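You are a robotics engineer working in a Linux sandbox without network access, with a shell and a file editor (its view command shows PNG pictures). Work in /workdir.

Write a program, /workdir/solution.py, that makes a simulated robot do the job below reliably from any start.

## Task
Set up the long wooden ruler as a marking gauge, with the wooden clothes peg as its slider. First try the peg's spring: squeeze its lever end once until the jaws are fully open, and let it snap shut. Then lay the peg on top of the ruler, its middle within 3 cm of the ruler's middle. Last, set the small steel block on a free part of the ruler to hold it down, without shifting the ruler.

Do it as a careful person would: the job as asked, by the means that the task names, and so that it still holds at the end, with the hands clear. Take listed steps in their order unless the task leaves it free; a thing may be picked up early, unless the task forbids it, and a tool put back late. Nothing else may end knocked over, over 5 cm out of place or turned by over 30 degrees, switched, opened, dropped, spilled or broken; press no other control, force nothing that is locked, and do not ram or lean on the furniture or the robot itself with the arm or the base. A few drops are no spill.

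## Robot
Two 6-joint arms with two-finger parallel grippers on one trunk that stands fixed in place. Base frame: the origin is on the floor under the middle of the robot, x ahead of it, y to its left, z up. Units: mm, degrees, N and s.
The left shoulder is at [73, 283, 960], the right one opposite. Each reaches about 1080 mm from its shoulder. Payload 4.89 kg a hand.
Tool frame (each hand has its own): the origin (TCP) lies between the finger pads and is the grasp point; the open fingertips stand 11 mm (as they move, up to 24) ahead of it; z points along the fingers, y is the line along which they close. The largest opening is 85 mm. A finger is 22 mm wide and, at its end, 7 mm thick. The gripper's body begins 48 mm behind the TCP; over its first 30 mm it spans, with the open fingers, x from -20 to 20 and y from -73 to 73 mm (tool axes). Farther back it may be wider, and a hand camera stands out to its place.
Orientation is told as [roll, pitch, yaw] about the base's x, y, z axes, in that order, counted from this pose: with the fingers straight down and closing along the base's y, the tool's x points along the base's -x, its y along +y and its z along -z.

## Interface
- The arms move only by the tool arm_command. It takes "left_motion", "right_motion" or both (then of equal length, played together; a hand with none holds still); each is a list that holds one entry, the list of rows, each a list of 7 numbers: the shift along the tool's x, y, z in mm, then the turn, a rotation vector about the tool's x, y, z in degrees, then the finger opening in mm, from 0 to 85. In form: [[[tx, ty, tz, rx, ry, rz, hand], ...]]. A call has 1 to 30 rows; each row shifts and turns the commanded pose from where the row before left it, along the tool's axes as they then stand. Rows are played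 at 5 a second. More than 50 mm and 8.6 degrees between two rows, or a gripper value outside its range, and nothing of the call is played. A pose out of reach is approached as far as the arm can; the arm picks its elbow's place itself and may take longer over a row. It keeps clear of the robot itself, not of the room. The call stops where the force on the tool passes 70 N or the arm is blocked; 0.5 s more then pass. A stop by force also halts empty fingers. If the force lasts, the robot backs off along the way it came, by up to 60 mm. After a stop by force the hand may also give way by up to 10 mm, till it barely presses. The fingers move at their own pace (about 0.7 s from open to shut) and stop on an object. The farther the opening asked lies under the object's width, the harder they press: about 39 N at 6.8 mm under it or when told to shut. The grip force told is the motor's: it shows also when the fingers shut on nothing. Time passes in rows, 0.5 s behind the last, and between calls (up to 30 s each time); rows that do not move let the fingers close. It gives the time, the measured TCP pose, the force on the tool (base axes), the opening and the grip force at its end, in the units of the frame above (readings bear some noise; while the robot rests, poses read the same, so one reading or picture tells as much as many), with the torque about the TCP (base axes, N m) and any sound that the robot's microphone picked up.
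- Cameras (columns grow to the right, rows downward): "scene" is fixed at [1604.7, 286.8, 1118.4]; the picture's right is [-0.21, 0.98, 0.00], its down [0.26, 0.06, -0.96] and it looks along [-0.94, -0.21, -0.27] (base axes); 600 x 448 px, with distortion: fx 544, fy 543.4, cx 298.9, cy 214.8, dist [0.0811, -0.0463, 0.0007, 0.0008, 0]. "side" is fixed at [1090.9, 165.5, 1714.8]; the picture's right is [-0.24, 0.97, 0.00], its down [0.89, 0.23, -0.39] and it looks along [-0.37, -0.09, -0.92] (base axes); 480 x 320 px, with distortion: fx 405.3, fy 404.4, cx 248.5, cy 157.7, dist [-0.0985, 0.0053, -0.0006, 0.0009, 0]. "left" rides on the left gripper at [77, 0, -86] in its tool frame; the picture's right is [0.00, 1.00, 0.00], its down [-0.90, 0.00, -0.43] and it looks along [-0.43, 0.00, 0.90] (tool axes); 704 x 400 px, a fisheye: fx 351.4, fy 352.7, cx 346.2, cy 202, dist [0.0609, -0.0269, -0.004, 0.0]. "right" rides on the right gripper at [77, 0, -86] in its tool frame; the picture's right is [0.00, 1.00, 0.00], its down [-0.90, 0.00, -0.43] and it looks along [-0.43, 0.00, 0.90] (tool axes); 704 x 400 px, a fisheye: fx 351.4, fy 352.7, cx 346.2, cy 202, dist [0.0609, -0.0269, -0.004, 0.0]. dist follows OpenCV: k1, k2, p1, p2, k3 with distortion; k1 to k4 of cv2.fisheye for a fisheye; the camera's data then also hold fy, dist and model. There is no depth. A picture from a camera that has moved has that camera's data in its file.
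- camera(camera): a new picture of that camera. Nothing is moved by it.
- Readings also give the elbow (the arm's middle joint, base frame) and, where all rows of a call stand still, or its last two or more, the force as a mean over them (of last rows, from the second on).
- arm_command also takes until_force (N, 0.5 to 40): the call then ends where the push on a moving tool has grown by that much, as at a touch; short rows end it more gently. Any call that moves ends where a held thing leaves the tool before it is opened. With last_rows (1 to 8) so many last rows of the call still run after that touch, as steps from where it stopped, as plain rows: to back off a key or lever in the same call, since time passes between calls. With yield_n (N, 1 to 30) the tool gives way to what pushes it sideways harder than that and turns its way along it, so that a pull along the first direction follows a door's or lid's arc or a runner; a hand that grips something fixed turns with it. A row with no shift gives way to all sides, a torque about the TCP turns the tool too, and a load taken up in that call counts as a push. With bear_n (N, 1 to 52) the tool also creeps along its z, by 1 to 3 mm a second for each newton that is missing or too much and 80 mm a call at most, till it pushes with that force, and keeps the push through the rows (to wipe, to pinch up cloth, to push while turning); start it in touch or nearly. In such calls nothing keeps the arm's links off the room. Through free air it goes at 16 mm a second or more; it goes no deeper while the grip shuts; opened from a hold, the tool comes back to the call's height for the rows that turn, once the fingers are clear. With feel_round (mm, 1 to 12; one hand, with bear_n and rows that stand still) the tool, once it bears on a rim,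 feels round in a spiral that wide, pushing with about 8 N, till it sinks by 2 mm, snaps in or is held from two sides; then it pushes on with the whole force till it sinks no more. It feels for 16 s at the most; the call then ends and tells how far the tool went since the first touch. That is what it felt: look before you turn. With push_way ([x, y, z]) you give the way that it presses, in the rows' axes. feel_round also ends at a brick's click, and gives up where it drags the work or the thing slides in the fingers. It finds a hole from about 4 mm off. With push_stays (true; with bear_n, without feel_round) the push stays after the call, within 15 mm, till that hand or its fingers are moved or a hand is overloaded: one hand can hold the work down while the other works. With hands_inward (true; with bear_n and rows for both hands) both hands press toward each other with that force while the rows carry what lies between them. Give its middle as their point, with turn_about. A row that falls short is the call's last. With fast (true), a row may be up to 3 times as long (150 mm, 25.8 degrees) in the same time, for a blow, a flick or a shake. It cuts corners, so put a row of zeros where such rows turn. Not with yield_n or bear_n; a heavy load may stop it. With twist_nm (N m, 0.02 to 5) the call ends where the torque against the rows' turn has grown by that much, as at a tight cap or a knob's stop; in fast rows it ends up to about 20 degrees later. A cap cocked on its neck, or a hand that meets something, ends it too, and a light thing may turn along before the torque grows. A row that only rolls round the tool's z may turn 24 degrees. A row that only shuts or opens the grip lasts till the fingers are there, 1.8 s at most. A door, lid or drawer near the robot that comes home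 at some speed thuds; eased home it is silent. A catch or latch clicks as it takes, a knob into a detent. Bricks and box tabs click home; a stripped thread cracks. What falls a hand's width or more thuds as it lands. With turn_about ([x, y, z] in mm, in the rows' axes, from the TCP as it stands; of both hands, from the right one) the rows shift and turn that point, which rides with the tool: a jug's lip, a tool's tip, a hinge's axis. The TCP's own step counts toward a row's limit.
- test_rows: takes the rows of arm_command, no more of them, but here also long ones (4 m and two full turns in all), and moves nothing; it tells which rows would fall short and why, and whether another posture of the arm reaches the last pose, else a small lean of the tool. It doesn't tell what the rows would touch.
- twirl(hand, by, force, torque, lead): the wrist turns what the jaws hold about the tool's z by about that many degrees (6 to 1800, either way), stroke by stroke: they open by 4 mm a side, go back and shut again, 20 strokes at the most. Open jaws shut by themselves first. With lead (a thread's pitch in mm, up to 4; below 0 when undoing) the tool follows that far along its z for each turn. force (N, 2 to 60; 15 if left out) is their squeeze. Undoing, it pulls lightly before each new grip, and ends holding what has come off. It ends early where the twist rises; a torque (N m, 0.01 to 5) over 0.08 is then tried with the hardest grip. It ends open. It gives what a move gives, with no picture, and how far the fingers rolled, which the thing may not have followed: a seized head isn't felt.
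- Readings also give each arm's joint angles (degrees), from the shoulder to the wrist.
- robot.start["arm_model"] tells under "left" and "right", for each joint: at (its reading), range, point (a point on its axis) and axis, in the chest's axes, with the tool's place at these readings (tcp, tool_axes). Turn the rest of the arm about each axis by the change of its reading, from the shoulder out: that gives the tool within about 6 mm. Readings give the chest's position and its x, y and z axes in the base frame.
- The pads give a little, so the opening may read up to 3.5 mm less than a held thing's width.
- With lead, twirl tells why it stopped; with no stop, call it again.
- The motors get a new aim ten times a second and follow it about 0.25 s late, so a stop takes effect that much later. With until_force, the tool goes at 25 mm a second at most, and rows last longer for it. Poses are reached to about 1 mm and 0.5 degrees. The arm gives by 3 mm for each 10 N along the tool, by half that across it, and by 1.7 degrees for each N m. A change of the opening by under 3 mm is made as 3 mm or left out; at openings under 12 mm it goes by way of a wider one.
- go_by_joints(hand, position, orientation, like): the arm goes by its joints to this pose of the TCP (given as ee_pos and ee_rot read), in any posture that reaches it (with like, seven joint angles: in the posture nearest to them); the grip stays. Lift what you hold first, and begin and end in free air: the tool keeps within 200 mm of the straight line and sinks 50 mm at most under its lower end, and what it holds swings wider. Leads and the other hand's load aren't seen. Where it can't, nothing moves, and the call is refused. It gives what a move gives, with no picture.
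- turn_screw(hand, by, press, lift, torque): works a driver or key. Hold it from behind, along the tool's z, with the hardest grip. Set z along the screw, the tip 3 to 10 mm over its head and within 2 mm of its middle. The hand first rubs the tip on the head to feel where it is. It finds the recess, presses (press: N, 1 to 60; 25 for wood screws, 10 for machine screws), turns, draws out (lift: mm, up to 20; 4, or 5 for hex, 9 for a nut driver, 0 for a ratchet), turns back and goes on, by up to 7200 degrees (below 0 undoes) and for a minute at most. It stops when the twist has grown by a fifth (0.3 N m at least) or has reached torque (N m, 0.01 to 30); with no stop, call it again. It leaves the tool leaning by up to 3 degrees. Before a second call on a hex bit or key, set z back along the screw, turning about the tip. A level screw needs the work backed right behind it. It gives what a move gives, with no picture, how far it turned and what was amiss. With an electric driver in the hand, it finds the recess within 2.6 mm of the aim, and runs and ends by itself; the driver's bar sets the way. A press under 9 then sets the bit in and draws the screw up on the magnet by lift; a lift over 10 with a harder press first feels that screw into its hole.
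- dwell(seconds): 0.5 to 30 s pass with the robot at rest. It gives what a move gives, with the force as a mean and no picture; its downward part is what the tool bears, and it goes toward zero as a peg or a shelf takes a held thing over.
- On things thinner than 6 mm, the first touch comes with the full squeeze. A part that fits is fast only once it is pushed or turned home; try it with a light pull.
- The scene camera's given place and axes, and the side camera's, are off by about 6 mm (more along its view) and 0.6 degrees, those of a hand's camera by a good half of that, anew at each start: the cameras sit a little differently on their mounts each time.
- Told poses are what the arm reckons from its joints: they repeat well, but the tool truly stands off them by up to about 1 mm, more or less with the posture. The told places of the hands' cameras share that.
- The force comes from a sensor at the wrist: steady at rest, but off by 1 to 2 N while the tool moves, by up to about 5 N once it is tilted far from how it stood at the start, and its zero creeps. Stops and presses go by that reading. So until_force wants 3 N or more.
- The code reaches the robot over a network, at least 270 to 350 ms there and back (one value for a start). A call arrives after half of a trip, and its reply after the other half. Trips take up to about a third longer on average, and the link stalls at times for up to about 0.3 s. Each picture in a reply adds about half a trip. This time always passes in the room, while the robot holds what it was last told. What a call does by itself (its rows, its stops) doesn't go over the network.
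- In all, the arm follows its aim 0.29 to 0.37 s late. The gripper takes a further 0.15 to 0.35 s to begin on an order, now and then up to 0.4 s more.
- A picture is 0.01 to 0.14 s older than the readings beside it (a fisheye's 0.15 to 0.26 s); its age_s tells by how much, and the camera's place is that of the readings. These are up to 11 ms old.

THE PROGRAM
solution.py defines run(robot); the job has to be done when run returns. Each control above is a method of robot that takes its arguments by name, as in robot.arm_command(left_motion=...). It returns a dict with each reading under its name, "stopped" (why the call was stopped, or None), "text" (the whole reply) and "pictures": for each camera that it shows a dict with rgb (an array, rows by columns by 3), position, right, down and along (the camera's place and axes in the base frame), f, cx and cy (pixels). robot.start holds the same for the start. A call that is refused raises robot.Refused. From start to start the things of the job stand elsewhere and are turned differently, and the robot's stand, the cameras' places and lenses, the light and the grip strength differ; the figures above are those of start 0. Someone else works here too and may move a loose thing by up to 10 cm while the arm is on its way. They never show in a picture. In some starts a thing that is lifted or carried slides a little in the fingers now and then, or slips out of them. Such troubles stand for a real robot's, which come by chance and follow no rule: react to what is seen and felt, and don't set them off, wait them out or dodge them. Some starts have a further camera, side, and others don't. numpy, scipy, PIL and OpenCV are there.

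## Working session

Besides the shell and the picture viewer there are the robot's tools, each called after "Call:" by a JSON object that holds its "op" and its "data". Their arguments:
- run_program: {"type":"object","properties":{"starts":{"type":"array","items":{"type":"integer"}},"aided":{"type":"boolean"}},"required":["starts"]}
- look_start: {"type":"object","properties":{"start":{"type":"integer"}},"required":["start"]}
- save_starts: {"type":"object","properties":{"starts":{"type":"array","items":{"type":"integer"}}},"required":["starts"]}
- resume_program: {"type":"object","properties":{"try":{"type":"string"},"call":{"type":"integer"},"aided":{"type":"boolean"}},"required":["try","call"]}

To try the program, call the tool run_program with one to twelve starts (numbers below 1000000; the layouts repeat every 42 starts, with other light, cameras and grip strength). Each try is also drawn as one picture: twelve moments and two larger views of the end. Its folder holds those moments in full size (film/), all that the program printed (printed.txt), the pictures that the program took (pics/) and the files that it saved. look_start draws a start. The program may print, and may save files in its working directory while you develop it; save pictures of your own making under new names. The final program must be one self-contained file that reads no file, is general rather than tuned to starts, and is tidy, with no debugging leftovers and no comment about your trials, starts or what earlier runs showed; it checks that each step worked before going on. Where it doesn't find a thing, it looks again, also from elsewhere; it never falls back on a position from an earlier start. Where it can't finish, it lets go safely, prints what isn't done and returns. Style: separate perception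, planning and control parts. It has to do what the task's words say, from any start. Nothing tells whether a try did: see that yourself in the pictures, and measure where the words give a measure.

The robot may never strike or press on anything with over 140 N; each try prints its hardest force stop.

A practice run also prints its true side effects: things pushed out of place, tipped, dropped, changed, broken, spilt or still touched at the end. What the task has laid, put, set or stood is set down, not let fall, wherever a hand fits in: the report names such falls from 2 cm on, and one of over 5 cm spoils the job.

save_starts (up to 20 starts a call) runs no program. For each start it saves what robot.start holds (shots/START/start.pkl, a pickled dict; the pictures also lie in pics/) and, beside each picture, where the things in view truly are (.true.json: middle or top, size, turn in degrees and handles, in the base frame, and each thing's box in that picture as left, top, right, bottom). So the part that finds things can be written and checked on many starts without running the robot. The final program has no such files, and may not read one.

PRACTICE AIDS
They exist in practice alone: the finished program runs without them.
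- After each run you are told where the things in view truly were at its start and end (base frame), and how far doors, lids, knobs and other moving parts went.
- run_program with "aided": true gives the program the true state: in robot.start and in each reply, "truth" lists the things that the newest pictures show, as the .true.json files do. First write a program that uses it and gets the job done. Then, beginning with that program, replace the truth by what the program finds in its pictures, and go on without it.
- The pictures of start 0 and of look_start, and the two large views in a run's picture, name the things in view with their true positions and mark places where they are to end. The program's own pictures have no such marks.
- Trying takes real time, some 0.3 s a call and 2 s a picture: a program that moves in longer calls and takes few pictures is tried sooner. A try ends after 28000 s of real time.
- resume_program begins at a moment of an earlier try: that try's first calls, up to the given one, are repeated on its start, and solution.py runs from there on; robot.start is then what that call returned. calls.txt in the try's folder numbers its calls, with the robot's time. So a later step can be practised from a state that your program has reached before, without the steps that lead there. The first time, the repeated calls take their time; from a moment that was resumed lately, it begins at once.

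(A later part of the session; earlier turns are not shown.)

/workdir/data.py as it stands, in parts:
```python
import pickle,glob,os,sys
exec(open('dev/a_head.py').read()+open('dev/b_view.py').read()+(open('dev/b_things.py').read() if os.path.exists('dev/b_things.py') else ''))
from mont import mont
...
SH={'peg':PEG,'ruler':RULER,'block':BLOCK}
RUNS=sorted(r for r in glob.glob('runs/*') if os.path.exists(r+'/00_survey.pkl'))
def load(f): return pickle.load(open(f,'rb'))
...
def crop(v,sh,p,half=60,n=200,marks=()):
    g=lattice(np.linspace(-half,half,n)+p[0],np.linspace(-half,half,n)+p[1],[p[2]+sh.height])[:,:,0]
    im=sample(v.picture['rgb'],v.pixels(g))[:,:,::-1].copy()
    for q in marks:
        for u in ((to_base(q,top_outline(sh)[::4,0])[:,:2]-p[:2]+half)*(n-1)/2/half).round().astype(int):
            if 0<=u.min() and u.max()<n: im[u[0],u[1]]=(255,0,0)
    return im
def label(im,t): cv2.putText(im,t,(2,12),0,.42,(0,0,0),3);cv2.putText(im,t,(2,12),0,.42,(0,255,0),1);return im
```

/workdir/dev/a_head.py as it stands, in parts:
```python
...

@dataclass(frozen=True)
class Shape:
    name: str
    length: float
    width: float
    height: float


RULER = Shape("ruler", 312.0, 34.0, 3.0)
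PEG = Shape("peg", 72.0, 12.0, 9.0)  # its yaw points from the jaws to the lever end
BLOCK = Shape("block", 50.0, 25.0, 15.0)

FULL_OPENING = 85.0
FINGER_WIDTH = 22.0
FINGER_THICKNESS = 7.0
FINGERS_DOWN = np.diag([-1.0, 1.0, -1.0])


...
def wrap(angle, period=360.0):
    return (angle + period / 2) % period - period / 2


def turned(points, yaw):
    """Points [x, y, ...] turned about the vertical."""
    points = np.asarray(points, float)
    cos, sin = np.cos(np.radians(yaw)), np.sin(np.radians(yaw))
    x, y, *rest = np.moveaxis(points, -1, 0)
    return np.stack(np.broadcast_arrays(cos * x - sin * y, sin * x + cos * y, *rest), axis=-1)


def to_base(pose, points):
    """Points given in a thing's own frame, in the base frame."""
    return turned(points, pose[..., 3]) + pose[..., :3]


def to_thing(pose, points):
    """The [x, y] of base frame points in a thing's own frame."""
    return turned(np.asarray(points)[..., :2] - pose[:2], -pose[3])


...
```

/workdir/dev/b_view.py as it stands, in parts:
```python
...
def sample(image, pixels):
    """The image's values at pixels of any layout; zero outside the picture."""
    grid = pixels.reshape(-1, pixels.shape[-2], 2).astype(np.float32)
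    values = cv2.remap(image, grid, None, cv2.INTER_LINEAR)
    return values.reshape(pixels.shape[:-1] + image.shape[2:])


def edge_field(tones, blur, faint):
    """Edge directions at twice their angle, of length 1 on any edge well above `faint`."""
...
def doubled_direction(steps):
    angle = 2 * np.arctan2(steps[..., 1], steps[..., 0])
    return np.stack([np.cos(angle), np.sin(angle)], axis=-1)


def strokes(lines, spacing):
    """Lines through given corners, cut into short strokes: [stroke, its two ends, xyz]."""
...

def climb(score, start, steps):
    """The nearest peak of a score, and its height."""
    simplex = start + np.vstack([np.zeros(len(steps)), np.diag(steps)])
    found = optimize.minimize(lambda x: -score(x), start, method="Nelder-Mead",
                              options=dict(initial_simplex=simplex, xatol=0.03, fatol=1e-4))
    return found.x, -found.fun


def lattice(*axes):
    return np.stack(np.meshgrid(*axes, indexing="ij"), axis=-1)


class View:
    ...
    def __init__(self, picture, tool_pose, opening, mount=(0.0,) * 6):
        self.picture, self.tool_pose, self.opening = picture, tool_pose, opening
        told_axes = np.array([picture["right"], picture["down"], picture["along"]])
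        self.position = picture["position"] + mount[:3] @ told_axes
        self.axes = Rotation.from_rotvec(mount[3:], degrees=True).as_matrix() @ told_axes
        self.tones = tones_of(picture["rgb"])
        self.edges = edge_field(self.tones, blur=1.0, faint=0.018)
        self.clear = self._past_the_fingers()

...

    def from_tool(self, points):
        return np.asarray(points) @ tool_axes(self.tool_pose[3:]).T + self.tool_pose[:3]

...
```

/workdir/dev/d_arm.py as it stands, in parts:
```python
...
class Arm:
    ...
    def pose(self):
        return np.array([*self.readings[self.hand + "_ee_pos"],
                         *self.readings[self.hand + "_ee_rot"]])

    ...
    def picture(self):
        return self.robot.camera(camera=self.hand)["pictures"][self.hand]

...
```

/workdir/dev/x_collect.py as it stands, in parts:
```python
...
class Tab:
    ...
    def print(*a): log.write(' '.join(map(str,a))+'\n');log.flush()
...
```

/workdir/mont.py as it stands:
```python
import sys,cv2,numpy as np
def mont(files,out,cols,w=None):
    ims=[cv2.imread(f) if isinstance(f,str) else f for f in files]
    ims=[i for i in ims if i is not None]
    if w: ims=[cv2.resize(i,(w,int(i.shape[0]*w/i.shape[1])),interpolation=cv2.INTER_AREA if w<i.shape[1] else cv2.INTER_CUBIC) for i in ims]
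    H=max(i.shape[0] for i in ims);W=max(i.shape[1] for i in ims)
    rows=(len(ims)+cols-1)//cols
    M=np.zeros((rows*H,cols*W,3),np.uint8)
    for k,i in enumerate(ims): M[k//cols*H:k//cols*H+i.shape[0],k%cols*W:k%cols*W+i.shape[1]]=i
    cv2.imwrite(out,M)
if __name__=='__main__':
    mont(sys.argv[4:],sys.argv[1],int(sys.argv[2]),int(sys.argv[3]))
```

View /workdir/v/a.png

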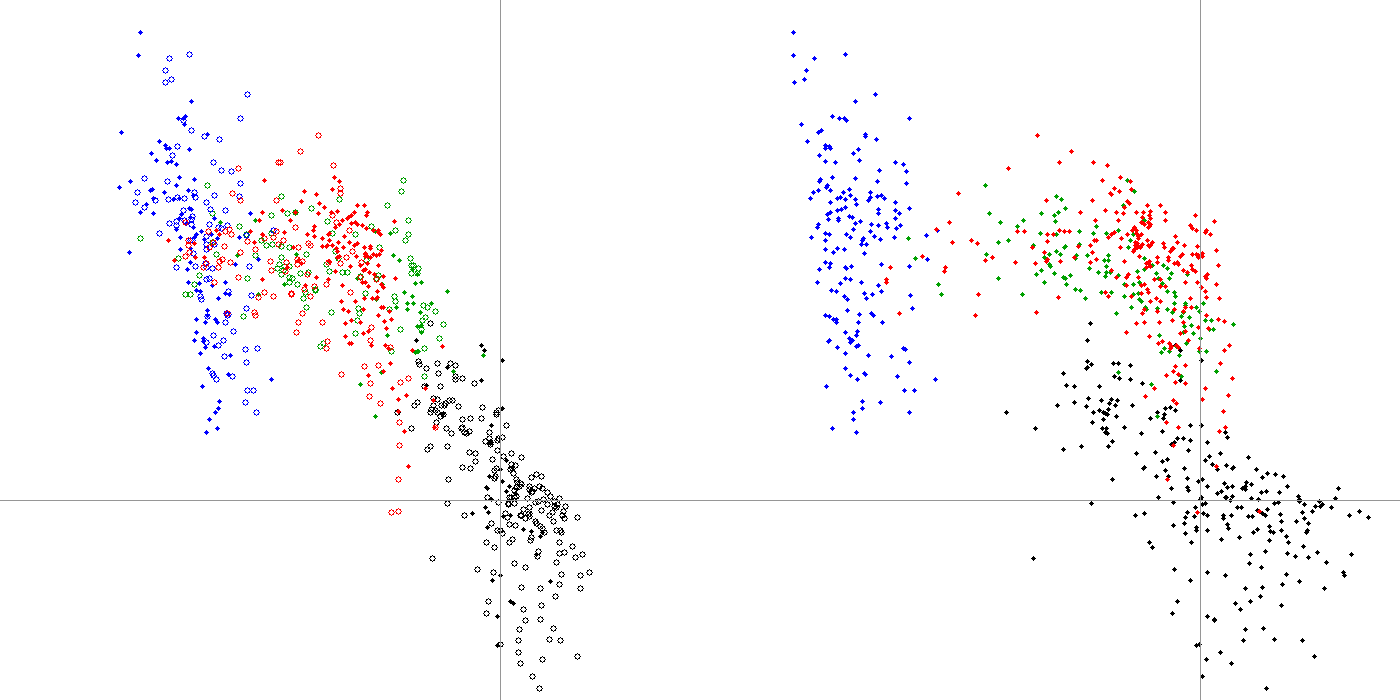

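```bash
cd /workdir && export OMP_NUM_THREADS=1 && python3 - <<'E'
import re
s=open('dev/a_head.py').read()
old=s[s.index('@dataclass(frozen=True)\nclass Shape'):s.index('FULL_OPENING = 85.0')]
new='''@dataclass(frozen=True)
class Shape:
    """A thing's size as it lies on one of its faces."""

    name: str
    length: float
    width: float
    height: float


RULER = Shape("ruler", 312.0, 34.0, 3.0)
PEG = Shape("peg", 72.0, 12.0, 9.0)  # its yaw points from the jaws to the lever end
ROLLED_PEG = Shape("peg", 72.0, 9.0, 12.0)
BLOCK = Shape("block", 50.0, 25.0, 15.0)
ROLLED_BLOCK = Shape("block", 50.0, 15.0, 25.0)

'''
s=s.replace(old,new);open('dev/a_head.py','w').write(s)

s=open('dev/b_view.py').read()
s=s.replace('''def climb(''','''def ramp(value, none, full):
    return np.clip((value - none) / (full - none), 0.0, 1.0)


def materials(tones):
    """How much each pixel looks like grey steel, like pale wood and like the brown table."""
    brown = tones[(tones[..., 1:] > 0.15).all(-1)]
    backdrop = np.median(brown, axis=0) if len(brown) else 0.0
    brighter, redder, yellower = np.moveaxis(tones - backdrop, -1, 0)
    paler = brighter - 4 * redder
    glare = ramp(tones[..., 0] - np.percentile(tones[..., 0], 99.5), -0.15, -0.05)
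    tinted = np.maximum(ramp(yellower, -0.28, -0.18), 0.7 * glare) * ramp(yellower, 0.4, 0.2)
    return dict(steel=ramp(np.linalg.norm(tones[..., 1:], axis=-1), 0.24, 0.13),
                wood=ramp(paler, 0.25, 0.65) * tinted,
                table=ramp(paler, 0.9, 0.6) * ramp(np.hypot(redder, yellower), 0.28, 0.18))


def climb(''')
s=s.replace('''        self.clear = self._past''','''        self.materials = materials(self.tones)
        self.clear = self._past''')
s=s.replace('''    def from_tool(self''','''    def sharpness(self, points):
        """In proportion to the pixels that a level patch at each point takes up."""
        offsets = (self.position - points) / 300.0
        return offsets[..., 2] / np.linalg.norm(offsets, axis=-1) ** 3

    def from_tool(self''')
open('dev/b_view.py','w').write(s)
E
cat > dev/b_things.py <<'E'


def peg_half(side, gape=0.0):
    """The outline of one half of the peg, swung about the spring by half the jaws' gape."""
    outline = [(-36, 0), (-36, 2.7), (-31, 5.6), (36, 6.0), (36, 3.3), (3, 0.8)]
    return turned([(x, side * y, PEG.height) for x, y in outline], -side * gape / 2)


@lru_cache
def top_outline(shape):
    """Strokes along the edges of a thing's top face."""
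    if shape is PEG:
        return strokes([peg_half(-1), peg_half(1)], spacing=1.5)
    corners = [(x * shape.length / 2, y * shape.width / 2, shape.height)
               for x, y in ((1, -1), (1, 1), (-1, 1), (-1, -1), (1, -1))]
    return np.concatenate([strokes([corners[0:2], corners[2:4]], shape.width / 20),
                           strokes([corners[1:3], corners[3:5]], shape.length / 40)])


@lru_cache
def top_points(shape):
    """Points spread over the plain parts of a thing's top face."""
    along, across = np.linspace(-0.45, 0.45, 16), np.linspace(-0.35, 0.35, 4)
    if shape is PEG:
        along, across = np.linspace(-0.42, 0.2, 16), [-0.3, 0.3]
    return lattice(along, across, [1.0]).reshape(-1, 3) * [shape.length, shape.width, shape.height]


def material_of(shape):
    return "steel" if shape.name == "block" else "wood"


def edge_match(view, outline):
    """For strokes in the base frame: how well each lies on an edge, and whether it is in view."""
    ends = view.pixels(outline)
    middles = ends.mean(-2)
    wanted = doubled_direction(ends[..., 1, :] - ends[..., 0, :])
    return (sample(view.edges, middles) * wanted).sum(-1), sample(view.clear, middles)


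def share_in_view(view, shape, pose):
    return edge_match(view, to_base(pose, top_outline(shape)))[1].mean()


def likeness(view, shape, pose):
    """From 0 to 1, how much the picture looks as if the thing lay at that pose."""
    match, seen = edge_match(view, to_base(pose, top_outline(shape)))
    face = view.pixels(to_base(pose, top_points(shape)))
    wrong = (1 - sample(view.materials[material_of(shape)], face)) * sample(view.clear, face)
    return match @ seen / max(seen.sum(), 0.8 * len(seen)) - wrong.mean()


def refine(view, shape, pose):
    """The best fitting pose close to a given one, and its likeness."""
    unit = np.array([[1, 0, 0, 0], [0, 1, 0, 0], [0, 0, 0, np.degrees(2 / shape.length)]])
    shift, score = climb(lambda x: likeness(view, shape, pose + x @ unit), np.zeros(3), [0.7] * 3)
    return pose + shift @ unit, score


def confirm(views, shape, pose):
    """The pose refined in the three views that show it best, and its mean likeness there."""
    weights = np.array([view.sharpness(pose[:3]) * (share_in_view(view, shape, pose) ** 8 + 1e-9)
                        for view in views])
    best = np.argsort(-weights)[:3]
    poses, scores = zip(*(refine(views[index], shape, pose) for index in best))
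    return np.average(poses, 0, weights[best]), np.average(scores, 0, weights[best])


def overhead_map(views, points, layers):
    """What `layers(view, pixels)` gives at a level grid of points, blended over the views."""
    total, weights = 0.0, 1e-3
    for view in views:
        pixels = view.pixels(points)
        weight = cv2.erode(sample(view.clear, pixels), np.ones((7, 7))) * view.sharpness(points) ** 2
        total, weights = total + layers(view, pixels) * weight[..., None], weights + weight
    return (total / weights[..., None]).astype(np.float32)


def search(views, shape, level, low, high):
    """Likely poses of a thing lying at that level between two corners, the best first."""
    def layers(view, pixels):
        return np.dstack([edge_field(sample(view.tones, pixels), blur=0.7, faint=0.025),
                          sample(view.materials[material_of(shape)], pixels) - 1])

    grain = 3.0 if shape is RULER else 1.5
    margin = int(np.hypot(shape.length, shape.width) / 2 / grain) + 2
    xs, ys = (np.arange(a - margin * grain, b + (margin + 1) * grain, grain)
              for a, b in zip(low, high))
    from_above = overhead_map(views, lattice(xs, ys, [level + shape.height])[:, :, 0], layers)

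    best, best_yaw = np.full((2, len(xs) - 2 * margin, len(ys) - 2 * margin), -1.0)
    for yaw in np.arange(0.0, 360.0 if shape is PEG else 180.0, np.degrees(3 * grain / shape.length)):
        outline, face = (turned(p(shape), yaw)[..., :2] / grain for p in (top_outline, top_points))
        cells = [tuple((np.rint(p).astype(int) + margin).T) for p in (outline.mean(1), face)]
        stencil = np.zeros((2 * margin + 1, 2 * margin + 1, 3), np.float32)
        directions = doubled_direction((outline[:, 1] - outline[:, 0])[:, ::-1])
        np.add.at(stencil[..., :2], cells[0], directions / len(outline))
        np.add.at(stencil[..., 2], cells[1], 1 / len(face))
        score = cv2.matchTemplate(from_above, stencil, cv2.TM_CCORR)
        best_yaw[score > best] = yaw
        best = np.maximum(best, score)

    peaks = np.argwhere(best == ndimage.maximum_filter(best, int(shape.width / grain)))
    peaks = peaks[np.argsort(-best[tuple(peaks.T)])[:4]]
    poses = [np.array([xs[i + margin], ys[j + margin], level, best_yaw[i, j] + flip])
             for i, j in peaks for flip in ((0, 180) if shape is PEG else (0,))]
    return sorted((confirm(views, shape, pose) for pose in poses), key=lambda fit: -fit[1])
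E
cat > t8.py <<'E'
from data import *
import time,multiprocessing as mp
cv2.setNumThreads(1)
def job(r):
    V=[view(f) for f in sorted(glob.glob(r+'/0[0-5]*survey.pkl')+glob.glob(r+'/*far.pkl'))]
    s=r[14:].ljust(3)+str(len(V))
    for n,sh in SH.items():
        t=time.time();c=search(V,sh,760.,(600,-560),(1160,700));t=time.time()-t;p=V[-1].d['truth'][n]
        near=[np.linalg.norm(q[:2]-p[:2])<8 for q,_ in c]
        ok=[k and abs(wrap(q[3]-p[3],360 if n=='peg' else 180))<8 for k,(q,_) in zip(near,c)]
        e=c[0][0]-p;e[3]=wrap(e[3],360 if n=='peg' else 180)
        s+=' | %.2f flip %.2f fp %.2f %4.1f %4.1f %4.1f'%(max([x[1] for x,k in zip(c,ok) if k],default=0),max([x[1] for x,k,m in zip(c,ok,near) if m and not k],default=0),max([x[1] for x in c if np.linalg.norm(x[0][:2]-p[:2])>sh.length/3],default=0),*e[[0,1,3]])
    return s
if __name__=='__main__':
    t=time.time()
    with mp.Pool(2) as p: print('\n'.join(p.map(job,RUNS)))
    print(time.time()-t)
E
python3 t8.py
```

```text
10 4 | 0.75 flip 0.48 fp 0.51  1.3 -0.7  0.1 | 0.85 flip 0.00 fp 0.25  1.5  0.1  0.4 | 0.59 flip 0.00 fp 0.35  1.5 -0.4  0.9
18 4 | 0.71 flip 0.46 fp 0.51  0.3 -4.2  0.3 | 0.67 flip 0.00 fp 0.39  0.2 -3.6  0.2 | 0.64 flip 0.00 fp 0.43  0.3 -3.8  0.0
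9  4 | 0.55 flip 0.35 fp 0.50 -2.1 -1.4 -0.2 | 0.75 flip 0.00 fp 0.26  1.2 -3.5 -0.3 | 0.82 flip 0.00 fp 0.34 -0.1 -1.0  0.1
20 6 | 0.71 flip 0.45 fp 0.55 -1.3 -1.2 -0.1 | 0.70 flip 0.00 fp 0.31 -0.4 -1.0  0.1 | 0.64 flip 0.00 fp 0.39 -1.2 -1.5  0.0
21 6 | 0.72 flip 0.46 fp 0.52 -1.1  1.5 -0.1 | 0.78 flip 0.00 fp 0.33  0.2 -1.1  0.2 | 0.68 flip 0.00 fp 0.41 -1.5  1.3  0.1
22 6 | 0.63 flip 0.34 fp 0.54  0.2  0.5 -0.1 | 0.48 flip 0.00 fp 0.42  0.5 -2.0 -0.2 | 0.81 flip 0.00 fp 0.32 -0.4  1.3  0.1
25 6 | 0.66 flip 0.39 fp 0.52  0.3 -2.3  0.1 | 0.83 flip 0.00 fp 0.29 -0.5 -2.7  0.3 | 0.70 flip 0.00 fp 0.36 -1.6  0.3  0.7
26 6 | 0.61 flip 0.45 fp 0.56  0.1  0.2 -2.1 | 0.85 flip 0.00 fp 0.44 -1.0 -1.3 -0.3 | 0.76 flip 0.00 fp 0.34 -1.4 -1.0  0.5
28 6 | 0.75 flip 0.47 fp 0.51  0.4  0.0 -0.0 | 0.81 flip 0.00 fp 0.14 -0.0  0.6 -0.2 | 0.69 flip 0.00 fp 0.34 -2.2 -0.8  0.4
29 6 | 0.57 flip 0.33 fp 0.56 -0.2  0.1 -0.1 | 0.73 flip 0.00 fp 0.34  0.8  0.5  0.1 | 0.81 flip 0.00 fp 0.36 -0.3  1.1  0.1
3  6 | 0.75 flip 0.46 fp 0.55 -0.5 -0.6  0.1 | 0.78 flip 0.00 fp 0.23 -1.2  0.5  0.7 | 0.81 flip 0.00 fp 0.32 -0.7  0.0 -0.2
32 6 | 0.74 flip 0.45 fp 0.46 -1.7  0.3  0.0 | 0.70 flip 0.00 fp 0.29 -0.7 -0.7  0.1 | 0.61 flip 0.00 fp 0.39 -0.1 -0.5  0.9
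39 6 | 0.75 flip 0.45 fp 0.47 -0.2  0.2 -0.0 | 0.80 flip 0.00 fp 0.14  0.1  0.4 -0.2 | 0.67 flip 0.00 fp 0.44 -0.5  0.6  0.4
40 6 | 0.63 flip 0.43 fp 0.51  0.6  0.0 -0.1 | 0.73 flip 0.00 fp 0.26 -1.7 -3.1 -0.3 | 0.82 flip 0.00 fp 0.40  1.0 -0.7 -0.1
7  6 | 0.43 flip 0.25 fp 0.54 123.8 298.9 -149.1 | 0.65 flip 0.00 fp 0.32  2.1 -0.3 -0.5 | 0.82 flip 0.00 fp 0.32 -0.3  0.3 -0.1
88.6097993850708
```

```bash
cd /workdir && export OMP_NUM_THREADS=1 && cat > t9.py <<'E'
from data import *
A=[]
for k,n in((7,'peg'),(29,'peg'),(26,'peg'),(22,'ruler')):
    r='runs/008_start%d'%k;sh=SH[n]
    V=[view(f) for f in sorted(glob.glob(r+'/0[0-5]*survey.pkl')+glob.glob(r+'/*far.pkl'))];p=V[-1].d['truth'][n]
    c=search(V,sh,760.,(600,-560),(1160,700));fp=[q for q,s in c if np.linalg.norm(q[:2]-p[:2])>sh.length/3][0]
    for q in(p,fp):
        w=np.array([v.sharpness(q[:3])*share_in_view(v,sh,q)**8 for v in V])
        for i in np.argsort(-w)[:3]:
            u,s=refine(V[i],sh,q);m=edge_match(V[i],to_base(u,top_outline(sh)))[0].mean()
            A.append(label(crop(V[i],sh,q,sh.length*.7,260),'%d v%d w%.2f s%.2f e%.2f'%(k,i,w[i],s,m)))
mont(A,'v/a.png',6)
E
python3 t9.py
```

```text
(no output)
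```

View /workdir/v/a.png

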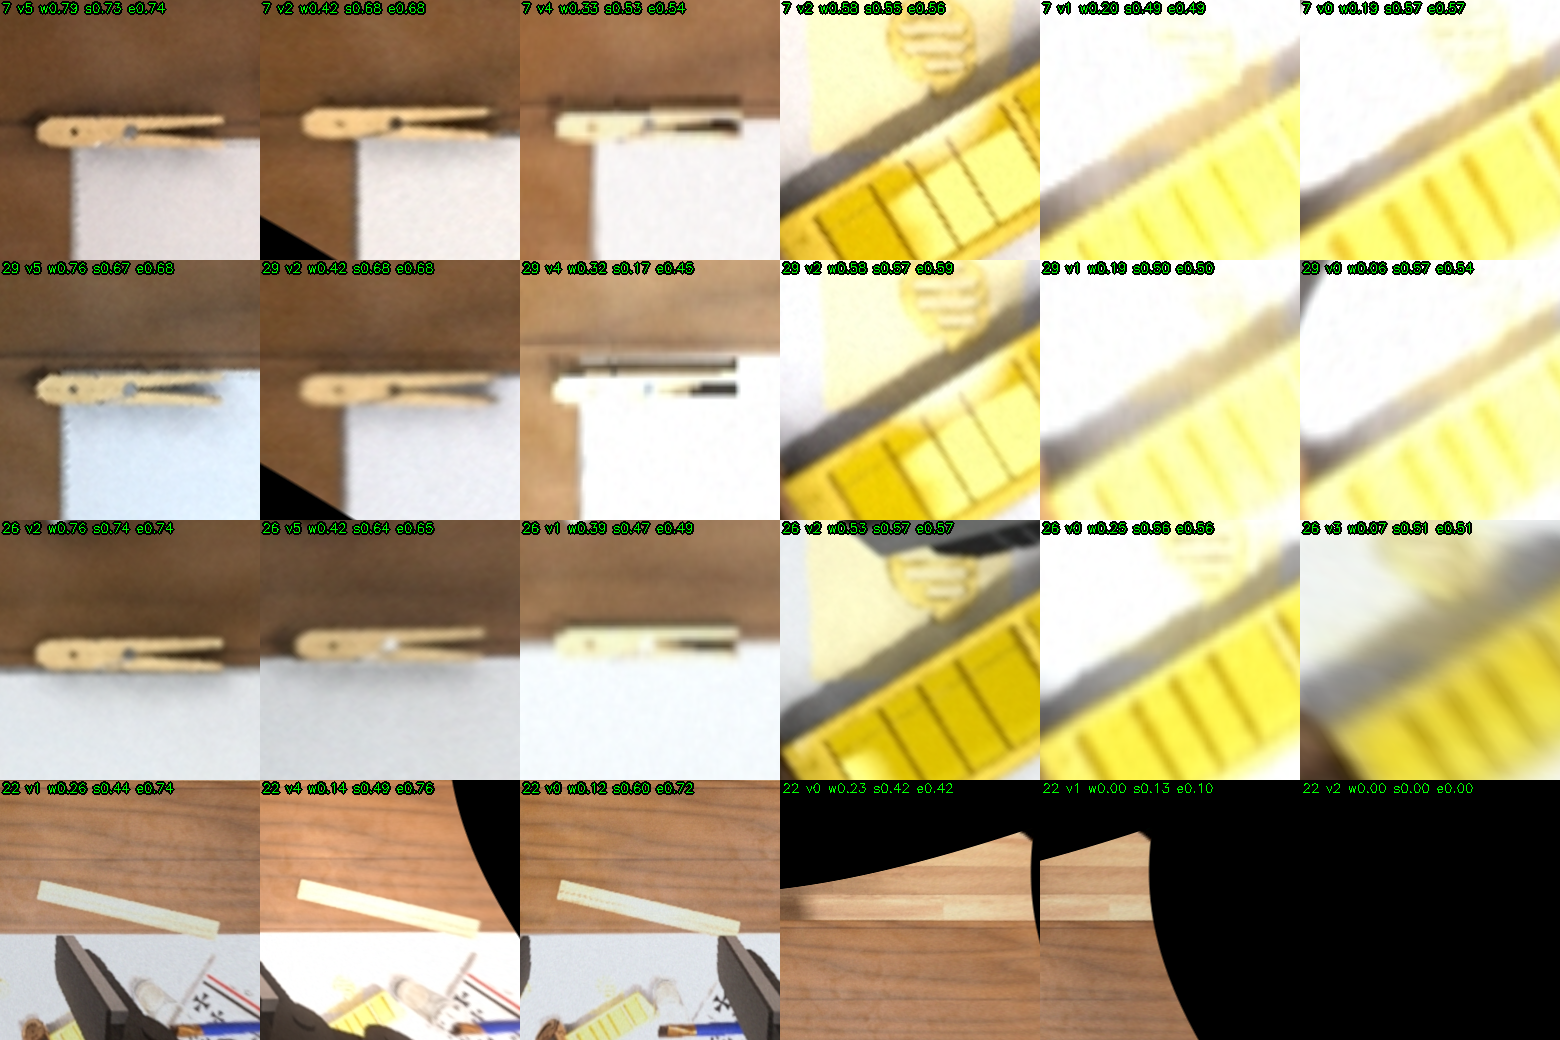

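```bash
cd /workdir && export OMP_NUM_THREADS=1 && python3 - <<'E'
s=open('dev/b_things.py').read()
s=s.replace('''    """Strokes along the edges of a thing's top face."""
    if shape is PEG:
        return strokes([peg_half(-1), peg_half(1)], spacing=1.5)
''','''    """Strokes along the edges of a thing's top face, denser on the short edges."""
    if shape is PEG:
        halves = [peg_half(-1), peg_half(1)]
        ends = [part for half in halves for part in (half[:3], half[3:5])]
        spring = turned([2.7, 0.0, PEG.height], np.linspace(30.0, 330.0, 21))
        return np.concatenate([strokes([*halves, spring], 1.5), strokes(ends, 0.6)])
''')
old=s[s.index('def likeness'):s.index('def confirm')]
new='''def likeness(view, shape, poses):
    """From 0 to 1, how much the picture looks as if the thing lay at each pose."""
    match, seen = edge_match(view, to_base(poses[..., None, None, :], top_outline(shape)))
    face = view.pixels(to_base(poses[..., None, :], top_points(shape)))
    wrong = (1 - sample(view.materials[material_of(shape)], face)) * sample(view.clear, face)
    enough = 0.8 * seen.shape[-1]
    return (match * seen).sum(-1) / np.maximum(seen.sum(-1), enough) - wrong.mean(-1)


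def refine(view, shape, pose):
    """The best fitting pose within a few millimetres of a given one, and its likeness."""
    unit = np.array([[1, 0, 0, 0], [0, 1, 0, 0], [0, 0, 0, np.degrees(2 / shape.length)]])
    sideways = np.linspace(-4.5, 4.5, 7)
    shifts = lattice(sideways, sideways, [-1.2, 0.0, 1.2]).reshape(-1, 3)
    start = shifts[np.argmax(likeness(view, shape, pose + shifts @ unit))]
    shift, score = climb(lambda x: likeness(view, shape, pose + x @ unit), start, [0.6] * 3)
    return pose + shift @ unit, score


'''
s=s.replace(old,new);open('dev/b_things.py','w').write(s)
s=open('dev/b_view.py').read().replace('0.7 * glare','0.9 * glare');open('dev/b_view.py','w').write(s)
E
python3 t8.py
```

```text
10 4 | 0.69 flip 0.37 fp 0.37  1.3 -0.7  0.1 | 0.85 flip 0.00 fp 0.36  1.4  0.1  0.3 | 0.59 flip 0.00 fp 0.39  1.5 -0.4  0.8
18 4 | 0.65 flip 0.38 fp 0.37  0.4 -4.1  0.4 | 0.68 flip 0.00 fp 0.39  0.2 -3.6  0.2 | 0.64 flip 0.00 fp 0.43  0.3 -3.9  0.3
9  4 | 0.49 flip 0.25 fp 0.38 -2.0 -2.1 -0.3 | 0.75 flip 0.00 fp 0.35  1.2 -3.5 -0.3 | 0.82 flip 0.00 fp 0.37 -0.1 -0.9  0.1
20 6 | 0.67 flip 0.36 fp 0.40 -1.3 -1.3 -0.1 | 0.70 flip 0.00 fp 0.31 -0.3 -1.0  0.1 | 0.64 flip 0.00 fp 0.39 -1.5 -0.8 -0.0
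21 6 | 0.67 flip 0.37 fp 0.37 -1.1  1.2  0.1 | 0.78 flip 0.00 fp 0.33  0.2 -1.1  0.2 | 0.69 flip 0.00 fp 0.42 -1.3  1.2 -0.0
22 6 | 0.63 flip 0.26 fp 0.40  0.2  0.6 -0.3 | 0.65 flip 0.00 fp 0.43  0.4 -2.0 -0.1 | 0.81 flip 0.00 fp 0.32 -0.4  1.3  0.1
25 6 | 0.62 flip 0.32 fp 0.39  0.3 -2.1  0.0 | 0.83 flip 0.00 fp 0.29 -0.4 -2.6  0.3 | 0.71 flip 0.00 fp 0.36 -1.6  0.4  0.5
26 6 | 0.59 flip 0.35 fp 0.40 -0.5 -0.2 -0.5 | 0.85 flip 0.00 fp 0.43 -0.9 -1.3 -0.4 | 0.76 flip 0.00 fp 0.39 -1.4 -1.1  0.3
28 6 | 0.70 flip 0.38 fp 0.38  0.3  0.1 -0.0 | 0.81 flip 0.00 fp 0.36 -0.0  0.6 -0.2 | 0.69 flip 0.00 fp 0.36 -2.2 -0.7  0.4
29 6 | 0.58 flip 0.31 fp 0.40 -0.2  0.2  0.1 | 0.76 flip 0.00 fp 0.40  0.7  0.5  0.1 | 0.81 flip 0.00 fp 0.36 -0.3  1.1  0.1
3  6 | 0.70 flip 0.36 fp 0.40 -0.6 -0.5  0.0 | 0.79 flip 0.00 fp 0.40 -1.2  0.5  0.7 | 0.81 flip 0.00 fp 0.32 -0.7  0.0 -0.2
32 6 | 0.69 flip 0.36 fp 0.34 -1.7  0.4  0.0 | 0.71 flip 0.00 fp 0.44 -0.7 -0.7  0.1 | 0.61 flip 0.00 fp 0.42 -0.1 -0.5  0.9
39 6 | 0.70 flip 0.36 fp 0.35 -0.2  0.1 -0.0 | 0.80 flip 0.00 fp 0.21  0.1  0.4 -0.2 | 0.67 flip 0.00 fp 0.44 -0.5  0.6  0.5
40 6 | 0.59 flip 0.37 fp 0.37  0.7  0.1  0.1 | 0.77 flip 0.00 fp 0.33 -0.8 -2.4 -0.3 | 0.82 flip 0.00 fp 0.39  1.0 -0.7 -0.0
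7  6 | 0.63 flip 0.35 fp 0.38 -0.7  0.7  0.0 | 0.71 flip 0.00 fp 0.31  0.7  0.2 -0.5 | 0.82 flip 0.00 fp 0.38 -0.3  0.4 -0.1
88.6203351020813
```

```bash
cd /workdir && export OMP_NUM_THREADS=1 && cat > t12.py <<'E'
from data import *
import time,multiprocessing as mp
cv2.setNumThreads(1)
def job(r):
    o=[]
    for f in sorted(glob.glob(r+'/*hover*.pkl')+glob.glob(r+'/*low*.pkl')+glob.glob(r+'/*after*.pkl')+glob.glob(r+'/*shut*.pkl')):
        n=f[:-4].split('_')[-1];sh=SH[n];v=view(f);p=v.d['truth'][n]
        c=search([v],sh,p[2],p[:2]-110,p[:2]+110)
        ok=[np.linalg.norm(q[:2]-p[:2])<8 and abs(wrap(q[3]-p[3],360 if n=='peg' else 180))<8 for q,_ in c]
        e=np.append(to_thing(p,c[0][0]),wrap(c[0][0][3]-p[3],360 if n=='peg' else 180))
        alt=ROLLED_PEG if n=='peg' else ROLLED_BLOCK
        a=search([v],alt,p[2],p[:2]-110,p[:2]+110)
        o.append((f,max([x[1] for x,k in zip(c,ok) if k],default=0),max([x[1] for x,k in zip(c,ok) if not k],default=0),a[0][1],share_in_view(v,sh,p),*e))
    return o
if __name__=='__main__':
    t=time.time()
    with mp.Pool(2) as p: R=sum(p.map(job,RUNS),[])
    for tag in('hover_peg','low_peg','shut_peg','after_peg','hover_block','low_block','after_block'):
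        a=np.array([x[1:] for x in R if tag in x[0]])
        print(tag,len(a),'true',np.percentile(a[:,0],[0,10,50]).round(2),'fp',np.percentile(a[:,1],[50,100]).round(2),'alt',np.percentile(a[:,2],[50,100]).round(2),'err',np.percentile(abs(a[:,4:]),[50,90],axis=0).round(1).tolist())
    for x in R:
        if x[1]<.55 or x[1]<max(x[2:4])+.1 or max(abs(x[5]),abs(x[6]))>2.5: print(x[0][14:],np.round(x[1:],2))
    print(time.time()-t)
E
python3 t12.py
```

```text
hover_peg 41 true [0.58 0.73 0.79] fp [0.41 0.45] alt [0.29 0.43] err [[0.6, 0.5, 0.2], [1.2, 0.8, 0.4]]
low_peg 41 true [0.4  0.59 0.76] fp [0.37 0.49] alt [0.25 0.46] err [[0.4, 0.3, 0.2], [1.0, 1.1, 0.3]]
shut_peg 15 true [0.34 0.52 0.75] fp [0.3  0.37] alt [0.27 0.49] err [[0.4, 0.2, 0.2], [1.1, 1.0, 0.6]]
after_peg 23 true [0.61 0.66 0.74] fp [0.4  0.46] alt [0.42 0.47] err [[0.5, 0.6, 0.1], [1.2, 1.3, 0.5]]
hover_block 24 true [0.55 0.64 0.82] fp [0.35 0.51] alt [0.42 0.52] err [[0.3, 0.3, 0.3], [0.9, 1.4, 0.8]]
low_block 24 true [0.   0.56 0.75] fp [0.36 0.58] alt [0.4  0.55] err [[0.3, 0.3, 0.3], [1.3, 1.1, 0.7]]
after_block 23 true [0.55 0.68 0.78] fp [0.31 0.52] alt [0.4  0.48] err [[0.4, 0.5, 0.3], [0.9, 1.4, 0.5]]
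18/05_low_peg.pkl [ 0.51  0.22  0.06  0.52 -0.66  1.04 -0.18]
18/07_low_peg.pkl [ 0.4   0.11  0.15  1.   -0.74  0.92 -0.15]
18/09_shut_peg.pkl [ 0.42  0.13  0.14  1.   -1.16  0.5  -0.22]
18/19_low_block.pkl [ 0.51  0.32  0.39  1.   -1.63 -0.54 -1.75]
9/11_shut_peg.pkl [ 0.34  0.24  0.35  1.   -1.46  1.08 -0.72]
9/15_after_peg.pkl [ 0.8   0.41  0.38  1.    1.53  6.55 -0.03]
9/16_hover_peg.pkl [ 0.82  0.42  0.41  1.    1.09  6.36 -0.09]
9/17_low_peg.pkl [ 0.8   0.37  0.32  1.    0.95  6.54 -0.12]
9/19_after_peg.pkl [ 0.7   0.4   0.42  1.    1.66  5.84 -0.04]
25/16_hover_block.pkl [ 0.55  0.39  0.42  1.    0.22 -0.77 -1.21]
25/17_low_block.pkl [ 0.52  0.47  0.38  1.   -0.14 -0.77 -0.64]
32/15_low_block.pkl [  0.     0.32   0.26   0.17 -48.01  51.02 -68.37]
40/17_low_peg.pkl [ 0.55  0.28  0.43  1.   -3.14 -1.78 -0.34]
93.11645865440369
```

```bash
cd /workdir && export OMP_NUM_THREADS=1 && cat > t13.py <<'E'
from data import *
A=[]
for f in ['007_start18/07_low_peg','007_start18/09_shut_peg','007_start9/11_shut_peg','007_start18/19_low_block','008_start25/17_low_block','008_start40/17_low_peg']:
    v=view('runs/'+f+'.pkl');n=f.split('_')[-1];sh=SH[n];p=v.d['truth'][n];q,s=refine(v,sh,p)
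    m,se=edge_match(v,to_base(q,top_outline(sh)))
    A.append(label(v.picture['rgb'][:,:,::-1].copy(),f+' s%.2f e%.2f'%(s,m@se/se.sum())))
    A.append(np.dstack([v.materials['steel'],v.materials['table'],v.materials['wood']]).__mul__(255).astype(np.uint8))
mont(A,'v/a.png',4,440)
E
python3 t13.py
```

```text
(no output)
```

View /workdir/v/a.png

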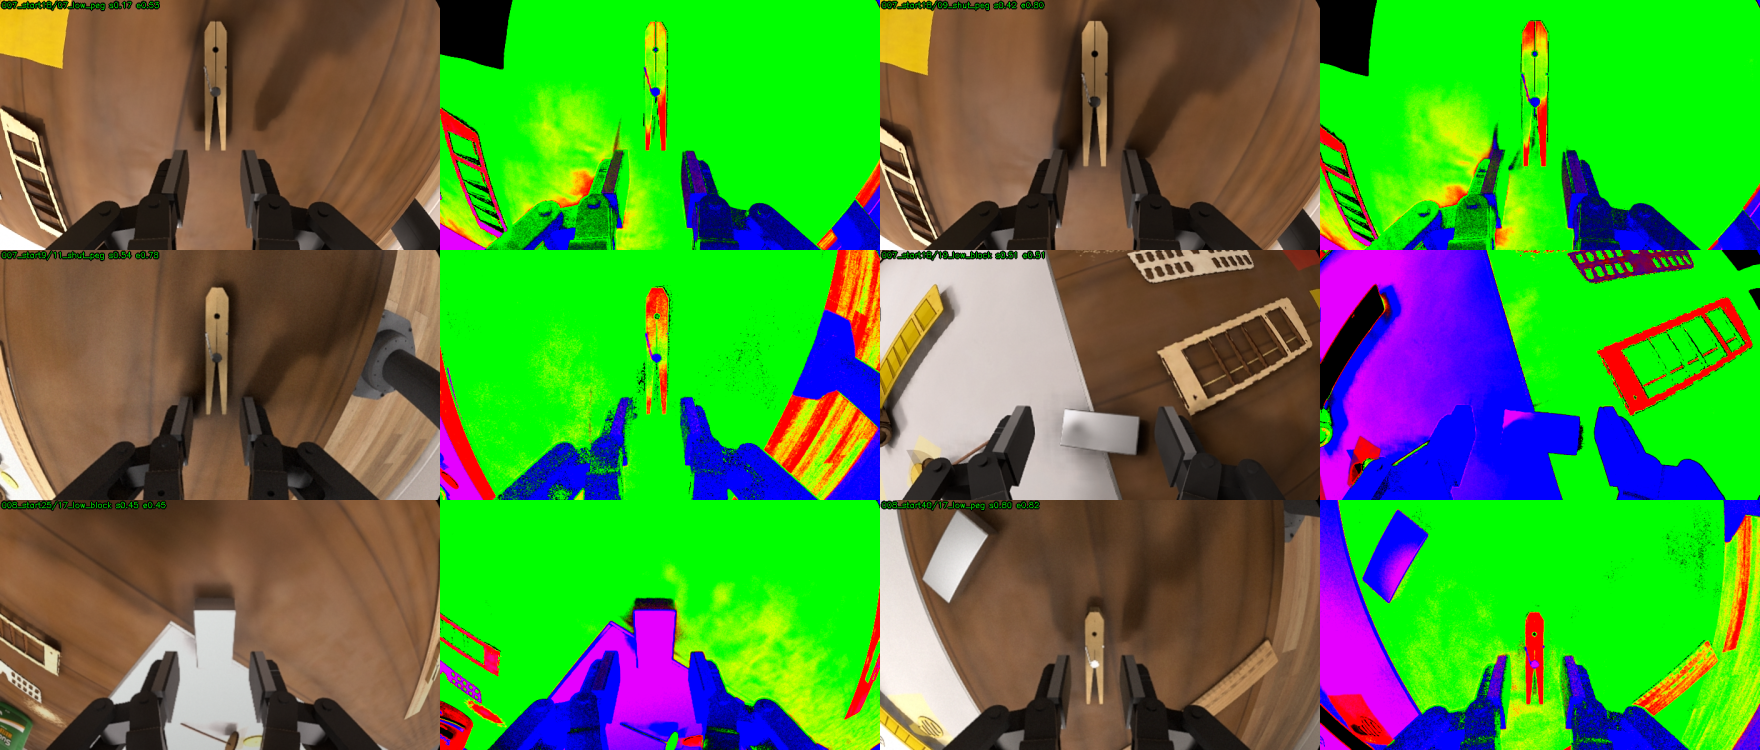

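```bash
cd /workdir && export OMP_NUM_THREADS=1 && python3 - <<'E'
s=open('dev/b_things.py').read()
old=s[s.index('def refine'):s.index('def confirm')]
new='''def refine(view, shape, pose):
    """The best fitting pose within a few pixels of a given one, and its likeness."""
    pixel = np.linalg.norm(view.position - pose[:3]) / view.picture["f"]
    unit = pixel * np.array([[1, 0, 0, 0], [0, 1, 0, 0], [0, 0, 0, np.degrees(2 / shape.length)]])
    sideways = np.linspace(-7.0, 7.0, 11)
    shifts = lattice(sideways, sideways, [-1.5, 0.0, 1.5]).reshape(-1, 3)
    start = shifts[np.argmax(likeness(view, shape, pose + shifts @ unit))]
    shift, score = climb(lambda x: likeness(view, shape, pose + x @ unit), start, [0.7] * 3)
    return pose + shift @ unit, score


def jaw_gape(view, peg):
    """The angle between the peg's jaws, or None if they are not seen there."""
    sideways = np.linspace(-3.0, 3.0, 13)
    swings = np.arange(-14.0, 14.1, 0.5)
    poses = peg + lattice(sideways, sideways, [0.0], swings).reshape(-1, len(swings), 1, 1, 4)
    fits = []
    for side in (-1, 1):
        half = peg_half(side)
        jaw = strokes([[half[-1], *half[:3], (half[2] + half[3]) / 2]], spacing=1.2)
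        fits.append(edge_match(view, to_base(poses, jaw).reshape(len(poses), -1, 2, 3))[0]
                    .reshape(len(poses), len(swings), -1).mean(-1))
    right, left = fits
    spring = np.argmax(right.max(1) + left.max(1))
    if min(right[spring].max(), left[spring].max()) < 0.4:
        return None
    return swings[right[spring].argmax()] - swings[left[spring].argmax()]


'''
s=s.replace(old,new)
s=s.replace('''def peg_half(side, gape=0.0):
    """The outline of one half of the peg, swung about the spring by half the jaws' gape."""
    outline = [(-36, 0), (-36, 2.7), (-31, 5.6), (36, 6.0), (36, 3.3), (3, 0.8)]
    return turned([(x, side * y, PEG.height) for x, y in outline], -side * gape / 2)
''','''def peg_half(side):
    """The outline of one half of the peg, from the tip of its jaw round to the spring."""
    outline = [(-36, 0), (-36, 2.7), (-31, 5.6), (36, 6.0), (36, 3.3), (3, 0.8)]
    return np.array([(x, side * y, PEG.height) for x, y in outline])
''')
s=s.replace('''        jaw = strokes([[half[-1], *half[:3], (half[2] + half[3]) / 2]], spacing=1.2)
        fits.append(edge_match(view, to_base(poses, jaw).reshape(len(poses), -1, 2, 3))[0]
                    .reshape(len(poses), len(swings), -1).mean(-1))
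''','''        jaw = strokes([[(-4, 0, PEG.height), *half[:3], half[2:4].mean(0)]], spacing=1.2)
        fits.append(edge_match(view, to_base(poses, jaw))[0].mean(-1))
''')
open('dev/b_things.py','w').write(s)
s=open('dev/b_view.py').read().replace('wood=ramp(paler, 0.25, 0.65) * tinted','wood=tinted * (0.8 + 0.2 * ramp(paler, 0.1, 0.6))');open('dev/b_view.py','w').write(s)
E
cat > t14.py <<'E'
from data import *
import time
for r in RUNS:
    o=[]
    for f in sorted(glob.glob(r+'/*squeezed*.pkl')+glob.glob(r+'/*shut*.pkl')):
        v=view(f);k=int(os.path.basename(f)[:2]);p=load(glob.glob(r+'/%02d_*.pkl'%(k-1 if 'squeezed' in f else k))[0])['truth']['peg']
        t=time.time();o+=[jaw_gape(v,p),round(time.time()-t,1)]
    print(r[14:],o)
E
python3 t14.py; python3 t12.py
```

```text
10 [np.float64(13.5), 0.8, np.float64(0.0), 0.7]
18 [np.float64(13.5), 0.6, np.float64(-1.0), 0.7]
9 [np.float64(14.0), 0.6, np.float64(0.5), 0.6]
20 [np.float64(13.5), 0.6, np.float64(-1.0), 0.5]
21 [np.float64(13.5), 0.5, np.float64(-1.0), 0.6]
22 [np.float64(13.0), 0.5, np.float64(0.0), 0.5]
25 [np.float64(13.5), 0.5, np.float64(-1.0), 0.5]
26 [np.float64(13.5), 0.4, np.float64(-1.5), 0.4]
28 [np.float64(13.5), 0.4, np.float64(0.0), 0.4]
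29 [np.float64(13.5), 0.5, np.float64(-0.5), 0.4]
3 [np.float64(13.0), 0.4, np.float64(-1.0), 0.4]
32 [np.float64(13.5), 0.5, np.float64(0.0), 0.5]
39 [np.float64(13.5), 0.4, np.float64(-1.0), 0.4]
40 [np.float64(14.0), 0.5, np.float64(0.0), 0.4]
7 [np.float64(13.0), 0.4, np.float64(-1.5), 0.5]
hover_peg 41 true [0.58 0.73 0.79] fp [0.41 0.45] alt [0.4  0.47] err [[0.5, 0.5, 0.1], [1.2, 0.8, 0.3]]
low_peg 41 true [0.45 0.72 0.77] fp [0.38 0.51] alt [0.37 0.45] err [[0.4, 0.3, 0.1], [1.0, 1.1, 0.4]]
shut_peg 15 true [0.71 0.73 0.77] fp [0.34 0.39] alt [0.38 0.5 ] err [[0.3, 0.2, 0.2], [0.9, 1.0, 0.6]]
after_peg 23 true [0.61 0.66 0.74] fp [0.41 0.47] alt [0.43 0.56] err [[0.5, 0.6, 0.1], [1.1, 1.3, 0.5]]
hover_block 24 true [0.55 0.64 0.82] fp [0.34 0.53] alt [0.44 0.52] err [[0.3, 0.3, 0.3], [1.2, 1.4, 0.8]]
low_block 24 true [0.   0.57 0.75] fp [0.36 0.58] alt [0.43 0.55] err [[0.3, 0.3, 0.3], [1.3, 1.1, 0.8]]
after_block 23 true [0.55 0.68 0.78] fp [0.31 0.52] alt [0.41 0.48] err [[0.4, 0.5, 0.3], [0.9, 1.4, 0.5]]
18/05_low_peg.pkl [ 0.45  0.19  0.24  0.52  0.46  1.07 -0.26]
18/19_low_block.pkl [ 0.54  0.32  0.39  1.   -1.68  0.37  0.78]
9/15_after_peg.pkl [ 0.8   0.41  0.41  1.    1.51  6.55 -0.03]
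9/16_hover_peg.pkl [ 0.82  0.42  0.41  1.    1.1   6.36 -0.08]
9/17_low_peg.pkl [ 0.8   0.37  0.42  1.    0.95  6.54 -0.1 ]
9/19_after_peg.pkl [ 0.7   0.47  0.45  1.    1.67  5.85 -0.06]
25/16_hover_block.pkl [ 0.55  0.39  0.42  1.    0.23 -0.77 -1.21]
25/17_low_block.pkl [ 0.52  0.47  0.53  1.   -0.12 -0.77 -0.55]
32/15_low_block.pkl [  0.     0.34   0.26   0.17 -45.83  52.45 -68.97]
102.67986845970154
```

```bash
cd /workdir && export OMP_NUM_THREADS=1 && cat > dev/b_table.py <<'E'


def agreement(views, points):
    """From -1 to 1 over a level grid of points: whether the views show the same pattern there."""
    total = squares = count = 0.0
    for view in views:
        pixels = view.pixels(points)
        brightness = sample(view.tones[..., 0], pixels)
        pattern = cv2.GaussianBlur(brightness, (0, 0), 1) - cv2.GaussianBlur(brightness, (0, 0), 3)
        seen = cv2.erode(sample(view.clear, pixels), np.ones((9, 9))) > 0.5
        pattern = np.tanh(pattern / 0.01) * seen
        total, squares, count = total + pattern, squares + pattern ** 2, count + seen
    return (total ** 2 - squares) / np.maximum(count * (count - 1), 1)


class Table:
    """The work surface as the views show it: its height, its near edge and its bare parts."""

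    LOW, HIGH = np.array([560.0, -600.0]), np.array([1180.0, 700.0])
    GRAIN = 4.0

    def __init__(self, views):
        xs, ys = (np.arange(a, b, self.GRAIN) for a, b in zip(self.LOW, self.HIGH))
        floor = lattice(xs, ys, [0.0])[:, :, 0]

        def best_level(levels):
            return max(levels, key=lambda level: agreement(views, floor + [0, 0, level]).mean())

        self.height = best_level(best_level(np.arange(600.0, 900.0, 8.0)) + np.arange(-6.0, 6.5))
        top = floor + [0, 0, self.height]
        rows = agreement(views, top)[:, np.abs(ys) < 400.0].mean(axis=1)
        self.near_edge = xs[np.argmin(np.cumsum(np.minimum(rows / np.median(rows), 1.0) - 0.5))]
        self.rows = rows

        brown = overhead_map(views, top, lambda view, at: sample(view.materials["table"], at)[..., None])
        bare = (brown[..., 0] > 0.5) & (top[..., 0] > self.near_edge)
        room = ndimage.distance_transform_edt(np.pad(bare, 1))[1:-1, 1:-1] * self.GRAIN
        shared = np.abs(ys) < 320.0
        self.spots = top[:, shared, :2][::5, ::5].reshape(-1, 2)
        self.room = room[:, shared][::5, ::5].ravel()
        self.bare = bare
E
cat > t15.py <<'E'
from data import *
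import time
exec(open('dev/b_table.py').read())
A=[]
for r in RUNS[3:]:
    V=[view(f) for f in sorted(glob.glob(r+'/0[0-5]*survey.pkl')+glob.glob(r+'/*far.pkl'))]
    t=time.time();T=Table(V);print(r[14:],T.height,T.near_edge,round(time.time()-t,1))
    top=lattice(*(np.arange(a,b,4.) for a,b in zip(T.LOW,T.HIGH)),[T.height])[:,:,0]
    im=overhead_map(V,top,lambda v,u:sample(v.picture['rgb'],u))[:,:,::-1].astype(np.uint8).copy()
    im[T.bare,0]+=70
    for i,x in enumerate(T.rows): im[i,int(np.clip(20+x*100,0,300))]=(0,255,0);im[i,20]=0
    A.append(im)
mont(A,'v/a.png',3,560)
E
python3 t15.py
```

```text
20 761.0 680.0 2.1
21 760.0 712.0 1.8
22 761.0 660.0 1.7
25 763.0 676.0 1.7
26 760.0 660.0 2.1
28 763.0 660.0 1.6
29 759.0 708.0 1.4
3 758.0 660.0 2.1
32 760.0 756.0 1.7
39 761.0 760.0 2.0
40 759.0 656.0 1.7
7 760.0 676.0 1.6
```

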